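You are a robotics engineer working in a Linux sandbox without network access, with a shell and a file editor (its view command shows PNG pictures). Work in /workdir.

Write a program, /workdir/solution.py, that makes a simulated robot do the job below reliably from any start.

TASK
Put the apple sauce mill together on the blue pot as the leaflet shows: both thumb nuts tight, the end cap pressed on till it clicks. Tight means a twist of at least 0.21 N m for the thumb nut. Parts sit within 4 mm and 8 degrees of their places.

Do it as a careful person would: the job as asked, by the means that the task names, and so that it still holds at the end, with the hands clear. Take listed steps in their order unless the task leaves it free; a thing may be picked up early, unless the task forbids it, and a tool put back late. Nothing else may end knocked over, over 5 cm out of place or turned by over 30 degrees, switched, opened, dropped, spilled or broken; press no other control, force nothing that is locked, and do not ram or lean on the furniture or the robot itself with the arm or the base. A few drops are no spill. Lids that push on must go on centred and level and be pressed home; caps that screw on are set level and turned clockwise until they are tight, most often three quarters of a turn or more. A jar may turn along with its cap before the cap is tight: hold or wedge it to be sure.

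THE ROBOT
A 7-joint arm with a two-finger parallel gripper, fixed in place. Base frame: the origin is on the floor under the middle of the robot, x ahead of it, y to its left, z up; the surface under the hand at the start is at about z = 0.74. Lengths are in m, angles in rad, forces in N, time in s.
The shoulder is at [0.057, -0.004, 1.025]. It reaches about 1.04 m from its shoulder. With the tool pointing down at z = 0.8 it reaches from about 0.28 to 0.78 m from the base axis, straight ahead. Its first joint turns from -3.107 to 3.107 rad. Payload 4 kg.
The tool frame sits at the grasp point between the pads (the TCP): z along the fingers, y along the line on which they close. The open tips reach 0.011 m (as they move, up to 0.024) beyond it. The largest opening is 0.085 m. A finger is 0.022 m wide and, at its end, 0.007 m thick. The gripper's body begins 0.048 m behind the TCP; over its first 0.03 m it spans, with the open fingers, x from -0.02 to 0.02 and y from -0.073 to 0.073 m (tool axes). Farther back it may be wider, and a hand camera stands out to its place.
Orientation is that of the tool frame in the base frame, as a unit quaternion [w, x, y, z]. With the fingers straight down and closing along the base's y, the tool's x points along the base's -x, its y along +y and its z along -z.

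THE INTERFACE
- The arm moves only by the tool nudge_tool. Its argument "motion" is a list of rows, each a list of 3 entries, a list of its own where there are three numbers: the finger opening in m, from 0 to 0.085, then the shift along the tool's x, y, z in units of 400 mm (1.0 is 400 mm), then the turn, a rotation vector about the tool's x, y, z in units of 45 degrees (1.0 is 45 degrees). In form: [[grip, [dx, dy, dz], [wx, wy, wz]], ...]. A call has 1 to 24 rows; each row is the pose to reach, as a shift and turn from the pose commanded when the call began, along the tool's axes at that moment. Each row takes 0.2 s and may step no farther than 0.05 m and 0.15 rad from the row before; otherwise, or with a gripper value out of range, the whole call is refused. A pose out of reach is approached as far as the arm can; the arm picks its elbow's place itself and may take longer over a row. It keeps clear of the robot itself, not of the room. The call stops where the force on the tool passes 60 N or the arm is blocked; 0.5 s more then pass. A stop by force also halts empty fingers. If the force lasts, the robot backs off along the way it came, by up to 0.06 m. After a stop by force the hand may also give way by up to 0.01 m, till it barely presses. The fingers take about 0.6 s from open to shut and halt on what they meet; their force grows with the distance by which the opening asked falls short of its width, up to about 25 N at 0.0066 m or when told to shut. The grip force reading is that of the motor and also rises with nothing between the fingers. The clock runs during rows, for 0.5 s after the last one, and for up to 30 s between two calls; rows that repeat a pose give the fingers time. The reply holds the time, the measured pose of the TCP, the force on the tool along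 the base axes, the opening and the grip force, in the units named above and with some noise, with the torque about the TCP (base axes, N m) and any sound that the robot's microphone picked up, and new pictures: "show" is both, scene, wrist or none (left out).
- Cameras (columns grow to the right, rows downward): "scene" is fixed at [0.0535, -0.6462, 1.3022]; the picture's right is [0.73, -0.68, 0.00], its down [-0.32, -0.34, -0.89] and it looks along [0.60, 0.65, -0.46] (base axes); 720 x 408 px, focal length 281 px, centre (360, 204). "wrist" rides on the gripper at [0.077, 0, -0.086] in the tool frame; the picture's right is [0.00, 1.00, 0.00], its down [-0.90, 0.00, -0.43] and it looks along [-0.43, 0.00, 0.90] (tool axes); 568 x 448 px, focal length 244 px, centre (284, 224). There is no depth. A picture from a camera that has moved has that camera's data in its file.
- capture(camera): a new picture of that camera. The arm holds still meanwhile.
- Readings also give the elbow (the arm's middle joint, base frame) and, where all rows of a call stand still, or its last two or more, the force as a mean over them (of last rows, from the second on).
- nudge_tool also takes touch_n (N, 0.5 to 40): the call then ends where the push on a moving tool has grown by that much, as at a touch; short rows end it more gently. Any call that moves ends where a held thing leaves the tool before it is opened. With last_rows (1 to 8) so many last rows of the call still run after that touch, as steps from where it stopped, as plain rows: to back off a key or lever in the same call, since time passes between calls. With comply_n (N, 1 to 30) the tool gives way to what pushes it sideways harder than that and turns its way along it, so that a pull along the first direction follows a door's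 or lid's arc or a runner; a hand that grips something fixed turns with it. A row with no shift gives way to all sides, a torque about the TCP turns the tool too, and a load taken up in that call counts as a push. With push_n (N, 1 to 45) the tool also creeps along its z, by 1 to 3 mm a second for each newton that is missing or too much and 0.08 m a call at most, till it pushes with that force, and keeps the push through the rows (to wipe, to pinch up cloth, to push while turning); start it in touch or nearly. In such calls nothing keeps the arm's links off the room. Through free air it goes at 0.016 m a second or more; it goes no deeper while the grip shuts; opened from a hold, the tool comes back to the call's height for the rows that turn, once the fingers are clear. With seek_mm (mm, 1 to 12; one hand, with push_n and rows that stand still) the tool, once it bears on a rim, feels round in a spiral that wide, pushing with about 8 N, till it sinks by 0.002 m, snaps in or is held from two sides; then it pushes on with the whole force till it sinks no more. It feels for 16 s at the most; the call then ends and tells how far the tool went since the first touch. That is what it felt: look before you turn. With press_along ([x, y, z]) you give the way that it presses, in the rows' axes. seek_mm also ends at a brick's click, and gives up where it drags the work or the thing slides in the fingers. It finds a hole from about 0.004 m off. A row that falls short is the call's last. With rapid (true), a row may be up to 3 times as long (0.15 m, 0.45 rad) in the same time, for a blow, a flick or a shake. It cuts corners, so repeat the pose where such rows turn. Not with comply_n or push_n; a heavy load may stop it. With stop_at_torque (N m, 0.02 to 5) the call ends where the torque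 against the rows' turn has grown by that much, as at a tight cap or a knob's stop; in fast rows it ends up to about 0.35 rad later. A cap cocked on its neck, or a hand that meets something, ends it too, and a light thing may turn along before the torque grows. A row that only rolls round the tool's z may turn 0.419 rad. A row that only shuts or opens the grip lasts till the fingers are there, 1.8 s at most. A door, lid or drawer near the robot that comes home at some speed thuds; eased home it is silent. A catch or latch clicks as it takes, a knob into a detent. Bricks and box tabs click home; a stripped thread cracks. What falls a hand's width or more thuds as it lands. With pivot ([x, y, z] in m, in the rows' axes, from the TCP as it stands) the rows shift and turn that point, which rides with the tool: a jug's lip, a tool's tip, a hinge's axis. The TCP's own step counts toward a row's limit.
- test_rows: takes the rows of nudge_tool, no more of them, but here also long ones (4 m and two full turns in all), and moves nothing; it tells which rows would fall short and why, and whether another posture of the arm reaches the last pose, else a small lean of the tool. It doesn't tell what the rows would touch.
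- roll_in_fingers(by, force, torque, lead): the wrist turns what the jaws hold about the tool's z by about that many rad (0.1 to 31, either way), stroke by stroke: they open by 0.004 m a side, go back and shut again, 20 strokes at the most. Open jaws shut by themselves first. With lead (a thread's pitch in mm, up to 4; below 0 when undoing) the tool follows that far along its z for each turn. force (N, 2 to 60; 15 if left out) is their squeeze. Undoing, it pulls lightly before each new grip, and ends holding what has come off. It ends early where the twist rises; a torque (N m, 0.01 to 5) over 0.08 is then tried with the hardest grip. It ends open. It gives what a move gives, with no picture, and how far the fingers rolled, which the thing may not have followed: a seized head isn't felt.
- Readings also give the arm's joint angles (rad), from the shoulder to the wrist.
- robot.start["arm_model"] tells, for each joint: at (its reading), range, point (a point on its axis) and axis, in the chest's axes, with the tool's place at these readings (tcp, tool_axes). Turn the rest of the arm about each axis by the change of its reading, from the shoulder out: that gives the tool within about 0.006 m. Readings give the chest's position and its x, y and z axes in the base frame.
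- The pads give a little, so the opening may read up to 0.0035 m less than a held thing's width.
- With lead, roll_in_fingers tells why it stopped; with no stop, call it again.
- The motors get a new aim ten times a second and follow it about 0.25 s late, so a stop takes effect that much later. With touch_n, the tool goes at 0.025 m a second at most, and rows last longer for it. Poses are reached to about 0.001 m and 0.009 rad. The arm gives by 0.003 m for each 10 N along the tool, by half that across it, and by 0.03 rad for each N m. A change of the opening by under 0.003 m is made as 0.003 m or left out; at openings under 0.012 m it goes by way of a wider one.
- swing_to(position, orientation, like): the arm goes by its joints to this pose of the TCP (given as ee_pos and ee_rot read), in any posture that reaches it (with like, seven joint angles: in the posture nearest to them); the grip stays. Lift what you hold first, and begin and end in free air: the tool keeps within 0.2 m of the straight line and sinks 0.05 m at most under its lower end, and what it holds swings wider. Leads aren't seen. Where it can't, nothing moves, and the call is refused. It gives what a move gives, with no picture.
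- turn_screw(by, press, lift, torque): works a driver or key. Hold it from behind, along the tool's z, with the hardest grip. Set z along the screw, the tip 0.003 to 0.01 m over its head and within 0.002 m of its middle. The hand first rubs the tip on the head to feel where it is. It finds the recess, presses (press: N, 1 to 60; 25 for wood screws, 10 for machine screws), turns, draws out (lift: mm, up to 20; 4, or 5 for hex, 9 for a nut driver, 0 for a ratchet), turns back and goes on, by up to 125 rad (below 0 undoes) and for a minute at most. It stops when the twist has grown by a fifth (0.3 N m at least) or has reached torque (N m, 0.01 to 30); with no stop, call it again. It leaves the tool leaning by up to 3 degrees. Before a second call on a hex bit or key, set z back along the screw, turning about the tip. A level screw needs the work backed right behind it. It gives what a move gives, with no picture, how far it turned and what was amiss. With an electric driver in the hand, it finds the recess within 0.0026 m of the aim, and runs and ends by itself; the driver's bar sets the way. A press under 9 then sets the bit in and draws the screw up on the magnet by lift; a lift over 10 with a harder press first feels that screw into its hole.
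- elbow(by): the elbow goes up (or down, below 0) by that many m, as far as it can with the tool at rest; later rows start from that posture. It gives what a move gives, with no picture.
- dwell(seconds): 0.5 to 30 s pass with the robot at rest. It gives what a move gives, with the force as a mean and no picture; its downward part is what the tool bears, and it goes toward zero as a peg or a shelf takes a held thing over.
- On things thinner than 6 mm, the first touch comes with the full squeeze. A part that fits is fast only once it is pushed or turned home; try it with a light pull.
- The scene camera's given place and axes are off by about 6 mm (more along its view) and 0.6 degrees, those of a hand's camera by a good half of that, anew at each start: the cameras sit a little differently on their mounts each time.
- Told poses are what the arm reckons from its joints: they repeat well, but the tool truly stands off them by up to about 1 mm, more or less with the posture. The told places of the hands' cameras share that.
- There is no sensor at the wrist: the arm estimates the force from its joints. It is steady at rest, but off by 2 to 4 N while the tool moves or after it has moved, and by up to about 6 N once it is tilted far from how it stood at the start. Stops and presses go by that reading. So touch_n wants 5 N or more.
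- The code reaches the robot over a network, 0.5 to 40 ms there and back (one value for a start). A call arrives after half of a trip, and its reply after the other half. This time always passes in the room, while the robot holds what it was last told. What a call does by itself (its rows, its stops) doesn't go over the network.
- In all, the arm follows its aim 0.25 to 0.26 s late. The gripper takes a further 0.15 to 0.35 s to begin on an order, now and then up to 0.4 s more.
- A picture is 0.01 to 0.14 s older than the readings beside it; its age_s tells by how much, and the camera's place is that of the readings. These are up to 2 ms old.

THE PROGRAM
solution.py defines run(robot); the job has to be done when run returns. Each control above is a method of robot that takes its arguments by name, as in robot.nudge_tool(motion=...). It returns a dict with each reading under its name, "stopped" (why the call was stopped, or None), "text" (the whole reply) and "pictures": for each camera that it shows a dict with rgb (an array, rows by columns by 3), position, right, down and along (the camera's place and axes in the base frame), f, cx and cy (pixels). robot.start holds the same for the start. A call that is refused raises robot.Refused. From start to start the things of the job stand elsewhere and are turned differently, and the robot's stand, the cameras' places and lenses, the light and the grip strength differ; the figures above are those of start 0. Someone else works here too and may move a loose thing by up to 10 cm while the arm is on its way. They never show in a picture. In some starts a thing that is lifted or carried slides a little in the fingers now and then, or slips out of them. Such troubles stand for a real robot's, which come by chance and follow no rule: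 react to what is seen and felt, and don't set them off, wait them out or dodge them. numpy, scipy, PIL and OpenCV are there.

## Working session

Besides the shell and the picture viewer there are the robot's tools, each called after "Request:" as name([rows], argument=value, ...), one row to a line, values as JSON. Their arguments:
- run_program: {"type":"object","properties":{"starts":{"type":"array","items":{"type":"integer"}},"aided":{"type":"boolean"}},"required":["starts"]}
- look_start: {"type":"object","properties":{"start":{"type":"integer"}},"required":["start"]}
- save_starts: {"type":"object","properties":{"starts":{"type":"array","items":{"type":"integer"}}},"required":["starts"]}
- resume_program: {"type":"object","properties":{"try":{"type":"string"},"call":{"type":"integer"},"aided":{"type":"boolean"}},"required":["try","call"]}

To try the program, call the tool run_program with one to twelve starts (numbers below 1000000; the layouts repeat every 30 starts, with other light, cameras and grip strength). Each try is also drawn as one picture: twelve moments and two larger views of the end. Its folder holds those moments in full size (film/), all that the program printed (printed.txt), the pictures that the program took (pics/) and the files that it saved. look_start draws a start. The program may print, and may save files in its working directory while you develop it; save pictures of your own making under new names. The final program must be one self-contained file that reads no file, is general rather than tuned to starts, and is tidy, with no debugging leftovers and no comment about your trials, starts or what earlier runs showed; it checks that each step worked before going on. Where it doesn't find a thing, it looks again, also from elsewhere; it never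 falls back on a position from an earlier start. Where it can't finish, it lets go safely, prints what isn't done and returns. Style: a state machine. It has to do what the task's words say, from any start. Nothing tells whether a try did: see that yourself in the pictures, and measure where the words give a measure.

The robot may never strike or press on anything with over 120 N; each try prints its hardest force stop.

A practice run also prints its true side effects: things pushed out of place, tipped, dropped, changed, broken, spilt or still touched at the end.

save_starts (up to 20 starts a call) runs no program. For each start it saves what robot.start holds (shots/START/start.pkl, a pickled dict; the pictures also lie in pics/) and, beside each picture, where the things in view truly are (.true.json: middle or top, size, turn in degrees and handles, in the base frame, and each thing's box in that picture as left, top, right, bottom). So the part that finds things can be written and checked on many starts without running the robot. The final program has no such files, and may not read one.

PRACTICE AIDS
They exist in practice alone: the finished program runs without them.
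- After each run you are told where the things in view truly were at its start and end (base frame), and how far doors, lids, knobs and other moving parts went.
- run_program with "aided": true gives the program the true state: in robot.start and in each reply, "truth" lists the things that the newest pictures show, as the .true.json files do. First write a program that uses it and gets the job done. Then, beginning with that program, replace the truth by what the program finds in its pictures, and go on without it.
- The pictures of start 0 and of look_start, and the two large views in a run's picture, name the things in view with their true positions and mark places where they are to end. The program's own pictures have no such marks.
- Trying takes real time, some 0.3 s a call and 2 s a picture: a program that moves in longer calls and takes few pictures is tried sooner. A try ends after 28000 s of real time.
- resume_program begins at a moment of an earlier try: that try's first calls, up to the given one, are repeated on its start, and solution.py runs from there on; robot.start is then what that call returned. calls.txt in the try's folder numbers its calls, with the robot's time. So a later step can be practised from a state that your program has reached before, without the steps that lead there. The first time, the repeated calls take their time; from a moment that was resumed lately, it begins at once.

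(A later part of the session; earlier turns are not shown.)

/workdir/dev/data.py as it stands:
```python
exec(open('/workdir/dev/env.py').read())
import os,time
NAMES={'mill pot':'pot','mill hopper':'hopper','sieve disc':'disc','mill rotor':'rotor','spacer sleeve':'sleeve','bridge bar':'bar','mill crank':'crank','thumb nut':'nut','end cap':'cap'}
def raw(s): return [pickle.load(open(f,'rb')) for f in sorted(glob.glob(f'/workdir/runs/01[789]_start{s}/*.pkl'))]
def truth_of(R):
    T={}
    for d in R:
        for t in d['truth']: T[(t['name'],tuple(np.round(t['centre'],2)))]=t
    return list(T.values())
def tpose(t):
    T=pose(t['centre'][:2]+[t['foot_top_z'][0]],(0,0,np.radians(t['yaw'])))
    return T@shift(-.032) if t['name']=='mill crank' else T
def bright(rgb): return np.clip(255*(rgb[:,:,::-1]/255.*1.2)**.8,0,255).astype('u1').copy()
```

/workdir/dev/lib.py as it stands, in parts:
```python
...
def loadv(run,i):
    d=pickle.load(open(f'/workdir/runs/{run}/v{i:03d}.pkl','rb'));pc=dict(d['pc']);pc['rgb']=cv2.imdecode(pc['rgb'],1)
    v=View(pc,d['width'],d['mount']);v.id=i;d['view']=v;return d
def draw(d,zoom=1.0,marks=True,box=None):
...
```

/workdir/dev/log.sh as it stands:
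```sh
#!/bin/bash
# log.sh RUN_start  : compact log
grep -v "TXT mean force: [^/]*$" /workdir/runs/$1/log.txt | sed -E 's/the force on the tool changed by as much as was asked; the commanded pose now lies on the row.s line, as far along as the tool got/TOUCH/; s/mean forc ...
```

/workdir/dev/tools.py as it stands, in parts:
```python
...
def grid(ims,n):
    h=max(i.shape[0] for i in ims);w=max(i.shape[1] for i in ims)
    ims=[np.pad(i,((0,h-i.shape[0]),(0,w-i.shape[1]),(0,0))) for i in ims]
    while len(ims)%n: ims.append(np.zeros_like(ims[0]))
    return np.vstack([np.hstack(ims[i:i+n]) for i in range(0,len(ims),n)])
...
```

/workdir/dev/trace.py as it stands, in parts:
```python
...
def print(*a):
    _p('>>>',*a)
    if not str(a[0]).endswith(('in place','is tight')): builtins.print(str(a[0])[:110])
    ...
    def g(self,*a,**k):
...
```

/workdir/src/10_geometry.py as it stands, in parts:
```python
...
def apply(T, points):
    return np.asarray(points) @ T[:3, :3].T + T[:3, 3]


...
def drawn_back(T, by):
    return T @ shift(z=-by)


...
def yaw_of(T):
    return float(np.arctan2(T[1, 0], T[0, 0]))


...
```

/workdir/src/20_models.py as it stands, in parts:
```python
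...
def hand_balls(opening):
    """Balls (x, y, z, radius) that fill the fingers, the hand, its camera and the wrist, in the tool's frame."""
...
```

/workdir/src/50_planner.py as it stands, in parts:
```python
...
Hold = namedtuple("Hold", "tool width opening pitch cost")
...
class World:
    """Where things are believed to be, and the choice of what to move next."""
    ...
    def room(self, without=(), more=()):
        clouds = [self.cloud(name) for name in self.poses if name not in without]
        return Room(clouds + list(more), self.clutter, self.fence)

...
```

Request:
run_program(starts=[38,43,3,24,22,6,13,15,23,28])

```text
start 38: the program ran to its end; ended at 912 s after 528 calls; force stops 0; side effects: none; picture: runs/027_start38/film.png
truly, at the start (base frame, m): mill pot middle [0.636, 0.106, 0.813], turned -73.0 degrees; mill hopper middle [0.693, 0.461, 0.773], turned 89.0 degrees; sieve disc middle [0.368, 0.061, 0.75], turned -59.0 degrees; mill rotor middle [0.393, -0.149, 0.787], turned 30.0 degrees; spacer sleeve middle [0.409, 0.329, 0.755], turned 110.0 degrees; bridge bar middle [0.486, 0.045, 0.745], turned -89.0 degrees; mill crank middle [0.391, -0.264, 0.761], turned 114.0 degrees; thumb nut middle [0.633, 0.305, 0.749], turned -98.0 degrees; thumb nut middle [0.48, 0.3, 0.749], turned 123.0 degrees; end cap middle [0.593, -0.155, 0.748], turned -63.0 degrees
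truly, at the end (base frame, m): mill pot middle [0.636, 0.106, 0.813], turned -73.0 degrees; mill hopper middle [0.636, 0.104, 0.832], turned 107.0 degrees; sieve disc middle [0.635, 0.106, 0.812], turned -70.0 degrees; mill rotor middle [0.635, 0.106, 0.855], turned -74.0 degrees; spacer sleeve middle [0.635, 0.106, 0.849], turned -114.0 degrees; bridge bar middle [0.635, 0.106, 0.87], turned -73.0 degrees; mill crank middle [0.624, 0.139, 0.899], turned 108.0 degrees; thumb nut middle [0.606, 0.205, 0.89], turned -109.0 degrees; thumb nut middle [0.666, 0.006, 0.89], turned 94.0 degrees; end cap middle [0.635, 0.107, 0.901], turned -31.0 degrees; rotor rest middle [0.665, -0.106, 0.756], turned -90.0 degrees; topping spoon middle [0.725, -0.29, 0.809], turned -90.0 degrees; apple sauce mill leaflet middle [0.879, 0.09, 0.873], turned -89.0 degrees; topping spoon middle [0.725, -0.34, 0.809], turned -90.0 degrees; topping spoon middle [0.725, -0.39, 0.809], turned -90.0 degrees; spoon block middle [0.725, -0.395, 0.755], turned -90.0 degrees
seat: forced drop of the disc
seat: forced drop of the rotor
carry: the held thing left the tool; the commanded pose is now the measured one
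seat: forced drop of the sleeve
no move is open
the mill is together, both nuts are tight and the cap has clicked

start 43: the program ran to its end; ended at 1101 s after 635 calls; force stops 0; side effects: none; picture: runs/027_start43/film.png
truly, at the start (base frame, m): mill pot middle [0.627, 0.231, 0.813], turned -78.0 degrees; mill hopper middle [0.645, 0.548, 0.773], turned -105.0 degrees; sieve disc middle [0.561, 0.021, 0.75], turned -92.0 degrees; mill rotor middle [0.602, -0.13, 0.787], turned -133.0 degrees; spacer sleeve middle [0.356, 0.534, 0.755], turned -165.0 degrees; bridge bar middle [0.432, 0.127, 0.745], turned -99.0 degrees; mill crank middle [0.765, -0.093, 0.761], turned -165.0 degrees; thumb nut middle [0.447, 0.417, 0.749], turned 23.0 degrees; thumb nut middle [0.484, 0.544, 0.749], turned 20.0 degrees; end cap middle [0.493, -0.093, 0.748], turned -102.0 degrees; rotor rest middle [0.665, -0.005, 0.756], turned -90.0 degrees; topping spoon middle [0.725, -0.19, 0.809], turned -90.0 degrees; apple sauce mill leaflet middle [0.848, 0.17, 0.873], turned -88.0 degrees
truly, at the end (base frame, m): mill pot middle [0.627, 0.231, 0.813], turned -78.0 degrees; mill hopper middle [0.627, 0.231, 0.832], turned -78.0 degrees; mill rotor middle [0.626, 0.232, 0.854], turned -78.0 degrees; spacer sleeve middle [0.627, 0.232, 0.849], turned 161.0 degrees; bridge bar middle [0.626, 0.231, 0.87], turned -78.0 degrees; mill crank middle [0.765, -0.093, 0.761], turned -165.0 degrees; thumb nut middle [0.654, 0.083, 0.749], turned -1.0 degrees; thumb nut middle [0.484, 0.544, 0.749], turned 20.0 degrees; end cap middle [0.493, -0.093, 0.748], turned -102.0 degrees; rotor rest middle [0.665, -0.005, 0.756], turned -90.0 degrees; apple sauce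 mill leaflet middle [0.848, 0.17, 0.873], turned -88.0 degrees; topping spoon middle [0.725, -0.19, 0.809], turned -90.0 degrees; topping spoon middle [0.725, -0.24, 0.809], turned -90.0 degrees; topping spoon middle [0.725, -0.29, 0.809], turned -90.0 degrees; spoon block middle [0.725, -0.295, 0.755], turned -90.0 degrees; topping spoon middle [0.725, -0.34, 0.809], turned -90.0 degrees
seat: forced drop of the sleeve
seat: forced drop of the first nut
approach: stopped in row 9: the force on the tool changed by as much as was asked; the commanded pose now lies
approach: stopped in row 9: the force on the tool changed by as much as was asked; the commanded pose now lies
approach: stopped in row 8: the force on the tool changed by as much as was asked; the commanded pose now lies
approach: stopped in row 9: the force on the tool changed by as much as was asked; the commanded pose now lies
approach: stopped in row 8: the force on the tool changed by as much as was asked; the commanded pose now lies
approach: stopped in row 8: the force on the tool changed by as much as was asked; the commanded pose now lies
approach: stopped in row 8: the force on the tool changed by as much as was asked; the commanded pose now lies
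approach: stopped in row 8: the force on the tool changed by as much as was asked; the commanded pose now lies
approach: stopped in row 9: the force on the tool changed by as much as was asked; the commanded pose now lies
approach: stopped in row 8: the force on the tool changed by as much as was asked; the commanded pose now lies
approach: stopped in row 9: the force on the tool changed by as much as was asked; the commanded pose now lies
approach: stopped in row 9: the force on the tool changed by as much as was asked; the commanded pose now lies
approach: stopped in row 8: the force on the tool changed by as much as was asked; the commanded pose now lies
approach: stopped in row 9: the force on the tool changed by as much as was asked; the commanded pose now lies
not done: fit the first nut, fit the second nut, fit the crank, fit the cap

start 3: the program ran to its end; ended at 1477 s after 756 calls; force stops 0; side effects: none; picture: runs/027_start3/film.png
truly, at the start (base frame, m): mill pot middle [0.697, 0.047, 0.813], turned -91.0 degrees; mill hopper middle [0.781, 0.427, 0.773], turned 11.0 degrees; sieve disc middle [0.471, -0.168, 0.75], turned -87.0 degrees; mill rotor middle [0.726, -0.241, 0.781], turned -157.0 degrees; spacer sleeve middle [0.606, 0.324, 0.755], turned -111.0 degrees; bridge bar middle [0.478, 0.043, 0.745], turned -143.0 degrees; mill crank middle [0.633, -0.316, 0.761], turned -83.0 degrees; thumb nut middle [0.49, 0.214, 0.749], turned -136.0 degrees; thumb nut middle [0.514, 0.389, 0.749], turned -105.0 degrees; end cap middle [0.615, -0.182, 0.748], turned 172.0 degrees
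truly, at the end (base frame, m): mill pot middle [0.697, 0.047, 0.813], turned -91.0 degrees; mill hopper middle [0.68, 0.037, 0.84], turned -72.0 degrees; sieve disc middle [0.471, -0.168, 0.75], turned -87.0 degrees; mill rotor middle [0.726, -0.241, 0.781], turned -157.0 degrees; spacer sleeve middle [0.606, 0.324, 0.755], turned -111.0 degrees; bridge bar middle [0.478, 0.043, 0.745], turned -143.0 degrees; mill crank middle [0.633, -0.316, 0.761], turned -83.0 degrees; thumb nut middle [0.49, 0.214, 0.749], turned -136.0 degrees; thumb nut middle [0.514, 0.389, 0.749], turned -105.0 degrees; end cap middle [0.615, -0.182, 0.748], turned 172.0 degrees; rotor rest middle [0.751, -0.159, 0.756], turned -64.0 degrees
seat: forced drop of the hopper
not done: fit the hopper, fit the disc, fit the rotor, fit the sleeve, fit the bar, fit the first nut, fit the

start 24: the program ran to its end; ended at 1714 s after 889 calls; force stops 0; side effects: none; picture: runs/027_start24/film.png
truly, at the start (base frame, m): mill pot middle [0.644, 0.01, 0.813], turned -99.0 degrees; mill hopper middle [0.642, 0.337, 0.773], turned 78.0 degrees; sieve disc middle [0.495, -0.218, 0.75], turned -90.0 degrees; mill rotor middle [0.39, -0.216, 0.787], turned -38.0 degrees; spacer sleeve middle [0.323, 0.219, 0.755], turned -105.0 degrees; bridge bar middle [0.496, -0.012, 0.745], turned -102.0 degrees; mill crank middle [0.57, -0.366, 0.761], turned 32.0 degrees; thumb nut middle [0.446, 0.151, 0.749], turned 66.0 degrees; thumb nut middle [0.366, 0.099, 0.749], turned 9.0 degrees; end cap middle [0.385, -0.025, 0.748], turned 97.0 degrees; rotor rest middle [0.665, -0.205, 0.756], turned -90.0 degrees
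truly, at the end (base frame, m): mill pot middle [0.643, 0.01, 0.813], turned -99.0 degrees; mill hopper middle [0.644, 0.009, 0.832], turned 82.0 degrees; sieve disc middle [0.643, 0.009, 0.812], turned -14.0 degrees; mill rotor middle [0.643, 0.009, 0.854], turned 92.0 degrees; spacer sleeve middle [0.643, 0.009, 0.849], turned -137.0 degrees; bridge bar middle [0.644, 0.009, 0.87], turned -99.0 degrees; mill crank middle [0.67, -0.002, 0.828], turned 67.0 degrees; thumb nut middle [0.627, -0.093, 0.89], turned 65.0 degrees; thumb nut middle [0.659, 0.113, 0.89], turned 26.0 degrees; end cap middle [0.385, -0.025, 0.748], turned 97.0 degrees; apple sauce mill leaflet middle [0.882, 0.083, 0.873], turned -90.0 degrees; rotor rest middle [0.665, -0.205, 0.756], turned -90.0 degrees
seat: forced drop of the rotor
set_down: stopped in row 7: the held thing left the tool; the commanded pose is now the measured one
approach: the first nut is not where it was
grasp: stopped in row 6: the held thing left the tool; the commanded pose is now the measured one
seat: forced drop of the second nut
seat: forced drop of the crank
no move is open
no move is open
no move is open
no move is open
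no move is open
no move is open
no move is open
no move is open
no move is open
no move is open
no move is open
no move is open
no move is open
no move is open
not done: fit the crank, fit the cap

start 22: the program ran to its end; ended at 1588 s after 862 calls; force stops 0; side effects: none; picture: runs/027_start22/film.png
truly, at the start (base frame, m): mill pot middle [0.74, 0.101, 0.813], turned -93.0 degrees; mill hopper middle [0.725, 0.375, 0.773], turned -90.0 degrees; sieve disc middle [0.626, -0.123, 0.75], turned -111.0 degrees; mill rotor middle [0.567, 0.084, 0.781], turned 110.0 degrees; spacer sleeve middle [0.496, 0.244, 0.755], turned -49.0 degrees; bridge bar middle [0.465, -0.04, 0.745], turned -120.0 degrees; mill crank middle [0.754, -0.211, 0.761], turned -131.0 degrees; thumb nut middle [0.565, 0.389, 0.749], turned -151.0 degrees; thumb nut middle [0.844, 0.261, 0.749], turned -43.0 degrees; end cap middle [0.558, -0.303, 0.748], turned -74.0 degrees
truly, at the end (base frame, m): mill pot middle [0.706, 0.083, 0.813], turned -95.0 degrees; mill hopper middle [0.706, 0.082, 0.832], turned -95.0 degrees; sieve disc middle [0.706, 0.082, 0.812], turned -89.0 degrees; mill rotor middle [0.706, 0.081, 0.854], turned 84.0 degrees; bridge bar middle [0.706, 0.082, 0.87], turned -96.0 degrees; mill crank middle [0.703, 0.048, 0.899], turned -96.0 degrees; thumb nut middle [0.715, 0.187, 0.89], turned -180.0 degrees; thumb nut middle [0.696, -0.02, 0.89], turned -60.0 degrees; end cap middle [0.739, 0.095, 0.814], turned -46.0 degrees; rotor rest middle [0.765, -0.105, 0.756], turned -90.0 degrees; apple sauce mill leaflet middle [0.99, 0.101, 0.873], turned -89.0 degrees; topping spoon middle [0.825, -0.29, 0.809], turned -90.0 degrees
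seat: forced drop of the rotor
seat: forced drop of the first nut
no move is open
no move is open
seat: forced drop of the cap
no move is open
no move is open
no move is open
no move is open
no move is open
no move is open
no move is open
no move is open
no move is open
no move is open
no move is open
no move is open
no move is open
not done: fit the cap

start 6: the program ran to its end; ended at 1535 s after 836 calls; force stops 0; side effects: none; picture: runs/027_start6/film.png
truly, at the start (base frame, m): mill pot middle [0.755, 0.15, 0.813], turned -90.0 degrees; mill hopper middle [0.773, 0.467, 0.773], turned -86.0 degrees; sieve disc middle [0.604, -0.12, 0.75], turned -117.0 degrees; mill rotor middle [0.615, 0.104, 0.787], turned 52.0 degrees; spacer sleeve middle [0.647, 0.199, 0.755], turned -58.0 degrees; bridge bar middle [0.535, 0.2, 0.745], turned -94.0 degrees; mill crank middle [0.547, -0.255, 0.761], turned 15.0 degrees; thumb nut middle [0.637, 0.405, 0.749], turned -128.0 degrees; thumb nut middle [0.584, 0.489, 0.749], turned 140.0 degrees; end cap middle [0.749, -0.241, 0.748], turned 157.0 degrees
truly, at the end (base frame, m): mill pot middle [0.715, 0.072, 0.813], turned -93.0 degrees; mill hopper middle [0.716, 0.072, 0.832], turned -93.0 degrees; sieve disc middle [0.714, 0.072, 0.812], turned -98.0 degrees; mill rotor middle [0.715, 0.073, 0.855], turned 87.0 degrees; spacer sleeve middle [0.714, 0.072, 0.849], turned -91.0 degrees; bridge bar middle [0.714, 0.073, 0.87], turned -93.0 degrees; mill crank middle [0.716, 0.107, 0.899], turned 87.0 degrees; thumb nut middle [0.721, 0.176, 0.89], turned -153.0 degrees; thumb nut middle [0.709, -0.031, 0.89], turned 95.0 degrees; end cap middle [0.715, 0.074, 0.901], turned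 164.0 degrees; rotor rest middle [0.815, -0.055, 0.756], turned -90.0 degrees; topping spoon middle [0.875, -0.24, 0.809], turned -90.0 degrees; topping spoon middle [0.875, -0.29, 0.809], turned -90.0 degrees; topping spoon middle [0.875, -0.34, 0.809], turned -90.0 degrees; spoon block middle [0.875, -0.345, 0.755], turned -90.0 degrees; caddy deck middle [0.715, -0.408, 0.754], turned -90.0 degrees
carry: stopped in row 2: the held thing left the tool; the commanded pose is now the measured one
seat: forced drop of the sleeve
seat: forced drop of the bar
carry: stopped in row 6: the held thing left the tool; the commanded pose is now the measured one
carry: the held thing left the tool; the commanded pose is now the measured one
carry: stopped in row 5: the held thing left the tool; the commanded pose is now the measured one
carry: the held thing left the tool; the commanded pose is now the measured one
seat: forced drop of the cap
the mill is together, both nuts are tight and the cap has clicked

start 13: the program ran to its end; ended at 1311 s after 637 calls; force stops 0; side effects: none; picture: runs/027_start13/film.png
truly, at the start (base frame, m): mill pot middle [0.627, 0.231, 0.813], turned -78.0 degrees; mill hopper middle [0.645, 0.548, 0.773], turned -105.0 degrees; sieve disc middle [0.561, 0.021, 0.75], turned -92.0 degrees; mill rotor middle [0.602, -0.13, 0.787], turned -133.0 degrees; spacer sleeve middle [0.356, 0.534, 0.755], turned -165.0 degrees; bridge bar middle [0.432, 0.127, 0.745], turned -99.0 degrees; mill crank middle [0.765, -0.093, 0.761], turned -165.0 degrees; thumb nut middle [0.447, 0.417, 0.749], turned 23.0 degrees; thumb nut middle [0.484, 0.544, 0.749], turned 20.0 degrees; end cap middle [0.493, -0.093, 0.748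], turned -102.0 degrees
truly, at the end (base frame, m): mill pot middle [0.627, 0.231, 0.813], turned -78.0 degrees; mill hopper middle [0.627, 0.232, 0.832], turned -78.0 degrees; sieve disc middle [0.627, 0.231, 0.812], turned -73.0 degrees; mill rotor middle [0.627, 0.231, 0.854], turned -79.0 degrees; bridge bar middle [0.627, 0.23, 0.87], turned -79.0 degrees; mill crank middle [0.765, -0.093, 0.761], turned -165.0 degrees; thumb nut middle [0.648, 0.129, 0.89], turned -7.0 degrees; thumb nut middle [0.548, 0.387, 0.754], turned 85.0 degrees; end cap middle [0.493, -0.093, 0.748], turned -102.0 degrees; apple sauce mill leaflet middle [0.848, 0.17, 0.873], turned -88.0 degrees; rotor rest middle [0.665, -0.005, 0.756], turned -90.0 degrees
seat: forced drop of the second nut
no move is open
no move is open
no move is open
no move is open
no move is open
no move is open
no move is open
no move is open
no move is open
no move is open
no move is open
no move is open
no move is open
no move is open
not done: fit the second nut, fit the crank, fit the cap

start 15: the program ran to its end; ended at 792 s after 459 calls; force stops 0; side effects: none; picture: runs/027_start15/film.png
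truly, at the start (base frame, m): mill pot middle [0.683, 0.162, 0.813], turned -88.0 degrees; mill hopper middle [0.713, 0.46, 0.773], turned -80.0 degrees; sieve disc middle [0.599, -0.107, 0.75], turned -71.0 degrees; mill rotor middle [0.474, 0.042, 0.787], turned 170.0 degrees; spacer sleeve middle [0.396, 0.316, 0.755], turned 155.0 degrees; bridge bar middle [0.455, 0.23, 0.745], turned -167.0 degrees; mill crank middle [0.792, -0.163, 0.761], turned -138.0 degrees; thumb nut middle [0.574, 0.389, 0.749], turned 82.0 degrees; thumb nut middle [0.512, 0.452, 0.749], turned 100.0 degrees; end cap middle [0.556, -0.012, 0.748], turned 178.0 degrees
truly, at the end (base frame, m): mill pot middle [0.683, 0.162, 0.813], turned -88.0 degrees; mill hopper middle [0.683, 0.161, 0.832], turned -88.0 degrees; sieve disc middle [0.684, 0.162, 0.812], turned -46.0 degrees; mill rotor middle [0.684, 0.162, 0.855], turned 92.0 degrees; bridge bar middle [0.684, 0.162, 0.87], turned -88.0 degrees; mill crank middle [0.684, 0.127, 0.899], turned -89.0 degrees; thumb nut middle [0.686, 0.058, 0.89], turned 103.0 degrees; end cap middle [0.684, 0.161, 0.901], turned -164.0 degrees; rotor rest middle [0.718, -0.056, 0.756], turned -91.0 degrees; topping spoon middle [0.775, -0.24, 0.809], turned -90.0 degrees; topping spoon middle [0.775, -0.29, 0.809], turned -90.0 degrees; topping spoon middle [0.775, -0.34, 0.809], turned -90.0 degrees; spoon block middle [0.775, -0.345, 0.755], turned -90.0 degrees; apple sauce mill leaflet middle [0.944, 0.15, 0.873], turned -90.0 degrees; topping spoon middle [0.775, -0.39, 0.809], turned -90.0 degrees; caddy deck middle [0.615, -0.408, 0.754], turned -90.0 degrees
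approach: the hopper is not where it was
seat: forced drop of the first nut
seat: forced drop of the second nut
approach: stopped in row 11: the force on the tool changed by as much as was asked; the commanded pose now lie
seat: forced drop of the cap
the mill is together, both nuts are tight and the cap has clicked

start 23: the program ran to its end; ended at 1201 s after 621 calls; force stops 0; side effects: none; picture: runs/027_start23/film.png
truly, at the start (base frame, m): mill pot middle [0.716, 0.132, 0.813], turned -82.0 degrees; mill hopper middle [0.753, 0.42, 0.773], turned -85.0 degrees; sieve disc middle [0.531, 0.038, 0.75], turned -32.0 degrees; mill rotor middle [0.579, -0.121, 0.787], turned -154.0 degrees; spacer sleeve middle [0.601, 0.455, 0.755], turned -90.0 degrees; bridge bar middle [0.506, 0.295, 0.745], turned 102.0 degrees; mill crank middle [0.722, -0.177, 0.761], turned 29.0 degrees; thumb nut middle [0.529, 0.477, 0.749], turned -30.0 degrees; thumb nut middle [0.592, 0.374, 0.749], turned 11.0 degrees; end cap middle [0.42, -0.046, 0.748], turned -65.0 degrees
truly, at the end (base frame, m): mill pot middle [0.716, 0.131, 0.813], turned -82.0 degrees; mill hopper middle [0.716, 0.133, 0.832], turned -83.0 degrees; sieve disc middle [0.715, 0.132, 0.812], turned -36.0 degrees; mill rotor middle [0.715, 0.132, 0.854], turned -82.0 degrees; spacer sleeve middle [0.746, 0.126, 0.815], turned 43.0 degrees; bridge bar middle [0.506, 0.295, 0.745], turned 102.0 degrees; mill crank middle [0.722, -0.177, 0.761], turned 29.0 degrees; thumb nut middle [0.529, 0.477, 0.749], turned -30.0 degrees; thumb nut middle [0.592, 0.374, 0.749], turned 11.0 degrees; end cap middle [0.42, -0.046, 0.748], turned -65.0 degrees; rotor rest middle [0.765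, -0.055, 0.756], turned -90.0 degrees; apple sauce mill leaflet middle [0.968, 0.201, 0.873], turned -90.0 degrees; topping spoon middle [0.825, -0.24, 0.809], turned -90.0 degrees
seat: forced drop of the hopper
carry: stopped in row 7: the held thing left the tool; the commanded pose is now the measured one
seat: forced drop of the sleeve
no move is open
no move is open
no move is open
no move is open
no move is open
no move is open
no move is open
no move is open
no move is open
no move is open
no move is open
no move is open
no move is open
no move is open
not done: fit the sleeve, fit the bar, fit the first nut, fit the second nut, fit the crank, fit the cap

start 28: the program ran to its end; ended at 1189 s after 647 calls; force stops 0; side effects: none; picture: runs/027_start28/film.png
truly, at the start (base frame, m): mill pot middle [0.773, 0.02, 0.813], turned -88.0 degrees; mill hopper middle [0.793, 0.372, 0.773], turned -87.0 degrees; sieve disc middle [0.6, -0.262, 0.75], turned -62.0 degrees; mill rotor middle [0.534, -0.083, 0.787], turned -143.0 degrees; bridge bar middle [0.649, 0.043, 0.745], turned -85.0 degrees; mill crank middle [0.733, -0.256, 0.761], turned -27.0 degrees; thumb nut middle [0.486, 0.151, 0.749], turned -160.0 degrees; thumb nut middle [0.553, 0.141, 0.749], turned -124.0 degrees; end cap middle [0.701, -0.135, 0.748], turned -163.0 degrees
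truly, at the end (base frame, m): mill pot middle [0.723, -0.011, 0.813], turned -91.0 degrees; mill hopper middle [0.722, -0.012, 0.832], turned -91.0 degrees; sieve disc middle [0.709, -0.014, 0.804], turned -120.0 degrees; mill rotor middle [0.534, -0.083, 0.787], turned -143.0 degrees; bridge bar middle [0.487, -0.46, 0.745], turned -137.0 degrees; mill crank middle [0.733, -0.256, 0.761], turned -27.0 degrees; thumb nut middle [0.486, 0.151, 0.749], turned -160.0 degrees; thumb nut middle [0.553, 0.141, 0.749], turned -124.0 degrees; end cap middle [0.701, -0.135, 0.748], turned -163.0 degrees; rotor rest middle [0.815, -0.155, 0.756], turned -90.0 degrees; apple sauce mill leaflet middle [1.031, 0.016, 0.873], turned -91.0 degrees
seat: forced drop of the disc
approach: the disc is not where it was
approach: the disc is not where it was
approach: the disc is not where it was
approach: the disc is not where it was
approach: the disc is not where it was
grasp: the fingers missed the disc
approach: the disc is not where it was
approach: the disc is not where it was
approach: the disc is not where it was
approach: the disc is not where it was
approach: the disc is not where it was
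approach: the disc is not where it was
grasp: the fingers missed the disc
approach: the disc is not where it was
not done: fit the disc, fit the rotor, fit the sleeve, fit the bar, fit the first nut, fit the second nut, fit
```

```bash
cd /workdir && python - <<'EOF'
import glob,re
out=[]
for f in sorted(glob.glob('runs/02[3-7]_start*/log.txt')):
    t0=None;first=False
    L=open(f).read().split('\n')
    for i,l in enumerate(L):
        m=re.match(r'\[\s*(\d+)',l)
        if not m: continue
        t=int(m.group(1))
        if 'APPROACH' in l: first=True;t0=None
        if first and ' conf ' in l: tc=t
        if first and 'held v' in l: t0=t-2;first=False
        if 'DROP' in l and 'FORCED' not in l:
            out.append('%s %s dt=%s %s'%(f.split('/')[1],l.split('DROP')[1].split('[')[0].strip(),t-(t0 if t0 else tc+4),l.split('from pot')[1]))
print(len(out));print('; '.join(o[4:] for o in out))
EOF
```

```text
25
start13 disc dt=4  220; start13 cap dt=4  351; start14 disc dt=5  161; start15 disc dt=5  250; start15 disc dt=1  269; start16 first nut dt=4  286; start16 crank dt=2  350; start19 sleeve dt=4  229; start19 disc dt=2  234; start20 crank dt=4  362; start20 crank dt=1  260; start26 bar dt=4  298; start24 disc dt=5  203; start4 hopper dt=12  83; start4 rotor dt=7  157; start40 disc dt=2  314; start23 hopper dt=5  196; start24 rotor dt=8  313; start24 first nut dt=2  323; start38 rotor dt=15  133; start6 rotor dt=3  147; start6 first nut dt=4  340; start6 crank dt=6  152; start6 crank dt=4  241; start6 cap dt=5  108
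```

```bash
cd /workdir && dev/log.sh 027_start43 200 | sed -n '/FORCED DROP first/,$p' | grep -v "conf cap\|conf crank\|search hopper\|mill v" | head -42; echo; dev/log.sh 027_start13 200 | sed -n '/FORCED DROP/,$p' | grep -v "conf cap\|conf crank\|search hopper\|mill v" | head -24
```

```text
[380 #222] FORCED DROP first nut 0.05
[381 #223] TXT heard: thud | z947.3 F [0. 0.5 -0.2] w48.0
[382 #224] >>> seat: forced drop of the first nut
[382 #224] RECOVER 
[386 #226] SURVEY 
[411 #245] conf nut v 69 [-0.2 0.3 0. 0. 0. 0. ] sure 0.68
[411 #245] search nut 0.68 [652.7 83.3 740. ] lean 0 yaw 0
[411 #245] search nut 0.33 [649.6 70. 753.4] lean 90 yaw 166
[411 #245] search nut 0.46 [652.1 84.4 757.8] lean 180 yaw 0
[411 #245] search nut 0.40 [656.7 89.7 744.9] lean 41 yaw -118
[411 #245] search nut 0.68 [652.5 82.6 740.1] lean 3 yaw -2
[411 #245] found {'pot': [626, 232, 740], 'cap': [492, -93, 740], 'second nut': [484, 543, 740], 'crank': [795, -85, 740], 'first nut': [653, 83, 740]} cpu 8
[411 #245] EXAMINE 
[454 #259] conf nut v 73 [0.2 0.2 0. 0. 0. 0. ] sure 0.69
[454 #259] search nut 0.69 [652.9 83.6 740. ] lean 0 yaw 0
[454 #259] search nut 0.24 [642.7 75.8 753.4] lean 90 yaw 126
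[454 #259] search nut 0.46 [652.4 82.8 757.8] lean 180 yaw 0
[454 #259] search nut 0.36 [657. 90. 744.9] lean 41 yaw -124
[454 #259] search nut 0.70 [652. 83. 740.1] lean 3 yaw -15
[454 #259] MOVE fit first nut pitch -8 cost 0.4 lean 0>0 from [652.9 83.6 740. ] to [647.6 130. 881. ]
[454 #259] APPROACH first nut
[471 #265] conf nut v 74 [0.2 0.2 0. 0. 0. 0. ] sure 0.57
[473 #267] conf nut v 75 [0.3 0. 0. 0. 0. 0. ] sure 0.50
[476 #268] TXT stopped in row 9: TOUCH | z785.5 F [0.1 0.7 2.2] w42.4
[476 #268] >>> approach: stopped in row 9: TOUCH
[476 #268] RECOVER 
[479 #270] SURVEY 
[504 #289] conf nut v 81 [-0.7 -0.4 0. 0. 0. 0. ] sure 0.69
[504 #289] conf nut v 81 [0.4 -0.2 0. 0. 0. 0. ] sure 0.68
[504 #289] found {'pot': [626, 232, 740], 'cap': [492, -93, 740], 'first nut': [653, 83, 740], 'second nut': [484, 543, 740], 'crank': [796, -85, 740]} cpu 5
[504 #289] MOVE fit first nut pitch -8 cost 0.4 lean 0>0 from [652.6 83.4 740. ] to [648. 130. 881.]
[504 #289] APPROACH first nut
[518 #293] conf nut v 82 [0.3 0.2 0. 0. 0. 0. ] sure 0.57
[520 #295] conf nut v 83 [0.3 0.1 0. 0. 0. 0. ] sure 0.51
[523 #296] TXT stopped in row 9: TOUCH | z785.7 F [0.2 0.1 2. ] w43.2
[523 #296] >>> approach: stopped in row 9: TOUCH
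[523 #296] RECOVER 
[526 #298] SURVEY 
[551 #317] conf nut v 89 [-0.5 -0.4 0. 0. 0. 0. ] sure 0.69
[551 #317] conf nut v 89 [-0.3 0.2 0. 0. 0. 0. ] sure 0.67
[551 #317] found {'pot': [626, 232, 740], 'cap': [492, -93, 740], 'first nut': [653, 83, 740], 'second nut': [484, 543, 740], 'crank': [795, -84, 740]} cpu 4
[551 #317] MOVE fit first nut pitch -8 cost 0.4 lean 0>0 from [652.7 83.3 740. ] to [648.1 130.3 881. ]

[383 #213] FORCED DROP second nut 0.05
[384 #214] TXT heard: thud | z946.9 F [-0.8 -0.8 0.2] w47.6
[386 #215] >>> seat: forced drop of the second nut
[386 #215] RECOVER 
[389 #217] SURVEY 
[415 #236] search nut 0.31 [973.4 6. 740. ] lean 0 yaw 0
[415 #236] search nut 0.42 [539.2 385.9 753.4] lean 90 yaw 88
[415 #236] search nut 0.27 [549.9 388.5 757.8] lean 180 yaw 0
[415 #236] search nut 0.37 [976.9 2.7 744.9] lean 41 yaw 144
[415 #236] search nut 0.41 [724.3 288.1 762.1] lean 77 yaw 151
[443 #248] conf nut v 72 [0.6 0.5 -0. -1.7 -4.8 0.5] sure 0.01
[443 #248] conf nut v 72 [0.6 0.5 -0. -1.7 -4.8 0.5] sure 0.01
[443 #248] search nut 0.51 [557. 221.9 793. ] lean 95 yaw 43
[443 #248] search nut 0.31 [560.4 233.6 817.4] lean 102 yaw 11
[443 #248] search nut 0.22 [683.1 194. 847. ] lean 83 yaw 106
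[443 #248] search nut 0.30 [572. 192.6 857.4] lean 54 yaw -142
[443 #248] search nut 0.27 [659.4 228.5 881.4] lean 75 yaw 7
[443 #248] found {'pot': [626, 230, 740], 'cap': [493, -93, 740], 'crank': [796, -85, 740], 'second nut': [557, 222, 793, 95]} cpu 13
[443 #248] >>> no move is open
[443 #248] SURVEY 
[482 #266] conf nut v 78 [-0.7 -1.7 3.3 -0.6 7.9 4. ] sure 0.00
[482 #266] search nut 0.32 [974. 4.9 740. ] lean 0 yaw 0
[482 #266] search nut 0.39 [539.3 386. 753.4] lean 90 yaw 89
[482 #266] search nut 0.25 [977.9 2.2 757.8] lean 180 yaw 0
```

```bash
cd /workdir && export OMP_NUM_THREADS=1 && python - <<'EOF'
exec(open('/workdir/dev/lib.py').read())
ims=[draw(loadv('027_start43',75),1,True),draw(loadv('027_start13',67),1,False),draw(loadv('027_start13',69),1,False),draw(loadv('027_start13',71),1,False),draw(loadv('027_start13',63),1,False),draw(loadv('027_start13',68),1,False)]
cv2.imwrite('pics/a.png',grid(ims,3))
d=loadv('027_start43',75);w=World(np.eye(4));w.poses=d['poses'];h=Hold(*d['move'][1]);A=w.poses['first nut']@h.tool
print(A,yaw_of(A));R=w.room(['first nut'])
for s in (0,.01,.02,.03): 
    b=hand_balls(h.opening);p=apply(drawn_back(A,s),b[:,:3]);g=R.parts.query(p)[0]-b[:,3];i=np.argsort(g)[:2];print(s,g[i]*1e3,b[i]*1e3)
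EOF
```

```text
[[ 0.7  -0.71 -0.1   0.65]
 [-0.7  -0.71  0.1   0.08]
 [-0.14  0.   -0.99  0.77]
 [ 0.    0.    0.    1.  ]] -0.7853981633974485
0 [4.99 6.77] [[   0.      0.   -100.     40.  ]
 [   0.    -37.3   -38.65   16.  ]]
0.01 [6.49 7.04] [[   0.      0.   -100.     40.  ]
 [   0.    -37.3   -26.66   16.  ]]
0.02 [7.45 9.07] [[   0.    -37.3   -26.66   16.  ]
 [   0.      0.   -100.     40.  ]]
0.03 [11.06 11.74] [[  0.   -37.3  -26.66  16.  ]
 [  0.   -35.   -68.    20.  ]]
```

View /workdir/pics/a.png

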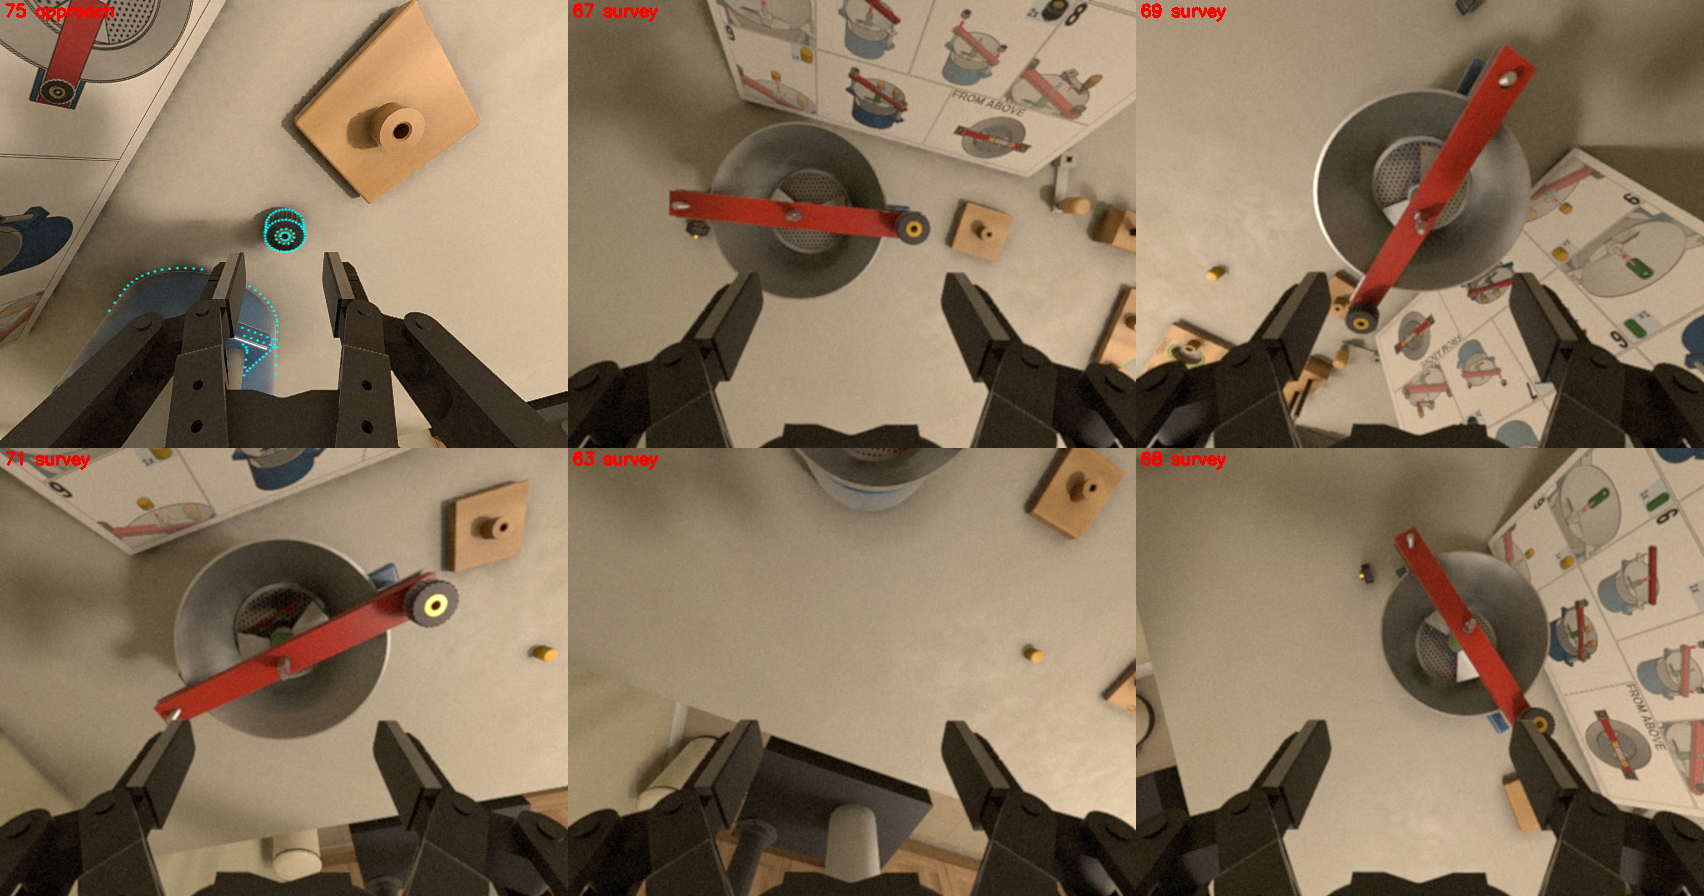

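```bash
cd /workdir && f(){ dev/log.sh $1 200 | sed -n "/FORCED DROP $2/,\$p" | grep -v "conf cap\|conf crank\|conf nut\|conf bar\|mill v\|conf sleeve\|conf rotor\|TXT" | grep "$2\|>>>\|found" | head -${3:-16} | cut -c1-170; echo; }; f 027_start22 cap; f 027_start23 sleeve; f 027_start24 crank; f 027_start3 hopper 14; f 027_start28 disc 22
```

```text
[730 #416] FORCED DROP cap 0.05
[732 #418] >>> seat: forced drop of the cap
[759 #437] search cap 0.17 [673.3 -465.9 740. ] lean 0 yaw 0
[759 #437] search cap 0.28 [704.9 -562.2 749.4] lean 90 yaw 177
[759 #437] search cap 0.16 [706.8 -545.8 756. ] lean 180 yaw 0
[759 #437] search cap 0.28 [703. -553.7 759.1] lean 82 yaw -164
[786 #449] search cap 0.00 [740.3 103.3 788.2] lean 62 yaw 144
[786 #449] search cap 0.39 [734. 100.8 814.6] lean 86 yaw -153
[786 #449] search cap 0.33 [732.3 98. 822.3] lean 91 yaw 3
[786 #449] search cap 0.20 [730.5 100.9 844.1] lean 101 yaw 1
[786 #449] search cap 0.00 None 
[786 #449] found {'pot': [706, 83, 740], 'cap': [734, 101, 815, 86]} cpu 8
[786 #449] >>> no move is open
[820 #467] search cap 0.19 [670.2 -465.2 740. ] lean 0 yaw 0
[820 #467] search cap 0.22 [704. -560.4 749.4] lean 90 yaw 154
[820 #467] search cap 0.14 [703.9 -556.1 756. ] lean 180 yaw 0

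[366 #197] FORCED DROP sleeve 0.02
[369 #199] >>> seat: forced drop of the sleeve
[398 #220] search sleeve 0.00 None 
[398 #220] search sleeve 0.06 [925.6 259.5 750.5] lean 90 yaw 147
[398 #220] search sleeve 0.00 None 
[423 #232] search sleeve 0.23 [740.3 143.7 795.5] lean 91 yaw -130
[423 #232] search sleeve 0.46 [734.3 137.4 814.3] lean 90 yaw -136
[423 #232] search sleeve 0.33 [752.6 112.8 826.4] lean 91 yaw 79
[423 #232] search sleeve 0.19 [747.7 108.4 849.1] lean 88 yaw -132
[423 #232] search sleeve 0.00 None 
[423 #232] found {'pot': [715, 133, 740], 'bar': [505, 296, 740], 'cap': [419, -45, 740], 'first nut': [591, 375, 740], 'second nut': [528, 478, 740], 'crank': [693, -191
[423 #232] >>> no move is open
[460 #250] search sleeve 0.00 None 
[460 #250] search sleeve 0.06 [926.1 259.7 750.5] lean 90 yaw 147
[460 #250] search sleeve 0.00 None 
[484 #262] search sleeve 0.00 [736.5 135.9 791. ] lean 88 yaw -132

[826 #463] FORCED DROP crank 0.02
[829 #465] >>> seat: forced drop of the crank
[860 #486] search crank 0.24 [543.7 -453.1 740. ] lean 0 yaw -3
[860 #486] search crank 0.38 [661.7 -593.8 751.1] lean 90 yaw -96
[860 #486] search crank 0.38 [661. -516.6 751.1] lean 90 yaw 95
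[860 #486] search crank 0.28 [765.8 -377. 755.5] lean 156 yaw -101
[860 #486] search crank 0.41 [659.2 -514. 761.7] lean 94 yaw 94
[889 #498] search crank 0.31 [676.2 -40.8 795.1] lean 89 yaw 63
[889 #498] search crank 0.39 [682.5 -41.7 832. ] lean 95 yaw 67
[889 #498] search crank 0.39 [681.7 -41.4 830. ] lean 89 yaw 67
[889 #498] search crank 0.39 [671.4 -35.9 844.6] lean 89 yaw 66
[889 #498] search crank 0.25 [687.8 -29.8 873.2] lean 95 yaw 77
[889 #498] found {'pot': [644, 10, 740], 'cap': [385, -25, 740], 'crank': [682, -41, 830, 89]} cpu 12
[889 #498] >>> no move is open
[926 #516] search crank 0.23 [647.5 -437.6 740. ] lean 0 yaw -175
[926 #516] search crank 0.36 [662.1 -593.8 751.1] lean 90 yaw -96

[120 #50] FORCED DROP hopper 0.05
[123 #52] >>> seat: forced drop of the hopper
[151 #73] search hopper 0.15 [930.2 134.6 740. ] lean 0 yaw 65
[151 #73] search hopper 0.16 [904.3 -117.4 748.7] lean 5 yaw 84
[178 #85] conf hopper v 24 [-0.5 0.1 -0.4 0.3 0.1 -0.4] sure 0.09
[178 #85] conf hopper v 24 [-0.5 0.1 -0.4 0.3 0.1 -0.4] sure 0.08
[178 #85] search hopper 0.22 [671.1 34.6 788. ] lean 13 yaw -79
[178 #85] search hopper 0.25 [670.1 27.4 803.2] lean 21 yaw -79
[178 #85] search hopper 0.20 [676.5 31.7 797.5] lean 6 yaw -84
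[178 #85] search hopper 0.16 [703.7 59.5 841.5] lean 5 yaw 104
[178 #85] search hopper 0.16 [715.9 60.2 857. ] lean 4 yaw -76
[219 #109] search hopper 0.18 [680.7 -724.6 740. ] lean 0 yaw 84
[219 #109] search hopper 0.18 [687.3 -721.7 735.1] lean 5 yaw 55
[219 #109] found {'pot': [697, 48, 740], 'bar': [478, 44, 740], 'sleeve': [605, 325, 740], 'cap': [615, -180, 740], 'first nut': [490, 215, 740], 'second nut': [513, 389,

[234 #116] FORCED DROP disc 0.05
[237 #118] >>> seat: forced drop of the disc
[267 #139] search disc 0.25 [297.3 -155.3 740. ] lean 0 yaw 0
[267 #139] search disc 0.25 [666.4 -432. 755.7] lean 12 yaw -3
[293 #151] conf disc v 42 [2. 0.1 -0.8 -1.2 1.2 -0.3] sure 0.27
[293 #151] conf disc v 42 [2. 0.1 -0.8 -1.2 1.2 -0.3] sure 0.27
[293 #151] search disc 0.21 [713.7 -15.2 789.2] lean 6 yaw -3
[293 #151] search disc 0.46 [712.8 -13.9 809.5] lean 17 yaw 2
[293 #151] search disc 0.37 [714.5 -14.5 814.3] lean 12 yaw -3
[293 #151] search disc 0.33 [714.7 -12.7 831.7] lean 13 yaw -6
[293 #151] search disc 0.21 [714.3 -7.6 850.7] lean 13 yaw 3
[293 #151] found {'pot': [723, -12, 740], 'bar': [488, -460, 740], 'sleeve': [585, 430, 740], 'cap': [702, -135, 740], 'first nut': [487, 150, 740], 'second nut': [554, 1
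[293 #151] MOVE fit disc pitch 16 cost 0.2 lean 17>0 from [712.8 -13.9 809.5] to [722.6 -11.7 802. ]
[293 #151] APPROACH disc
[304 #155] conf disc v 43 [-0.7 -0.5 -0.9 0.3 0.7 -0.6] sure 0.15
[304 #155] >>> approach: the disc is not where it was
[334 #176] search disc 0.25 [297.4 -155.9 740. ] lean 0 yaw 0
[334 #176] search disc 0.24 [665.6 -442.9 744.8] lean 17 yaw -3
[360 #188] conf disc v 53 [2.2 0. -1.3 -1.4 1.5 -0.1] sure 0.26
[360 #188] conf disc v 53 [2.2 0. -1.3 -1.4 1.5 -0.1] sure 0.26
[360 #188] search disc 0.19 [717.6 -15.2 781.5] lean 10 yaw -6
[360 #188] search disc 0.47 [712.8 -14.7 809.5] lean 17 yaw -8
```

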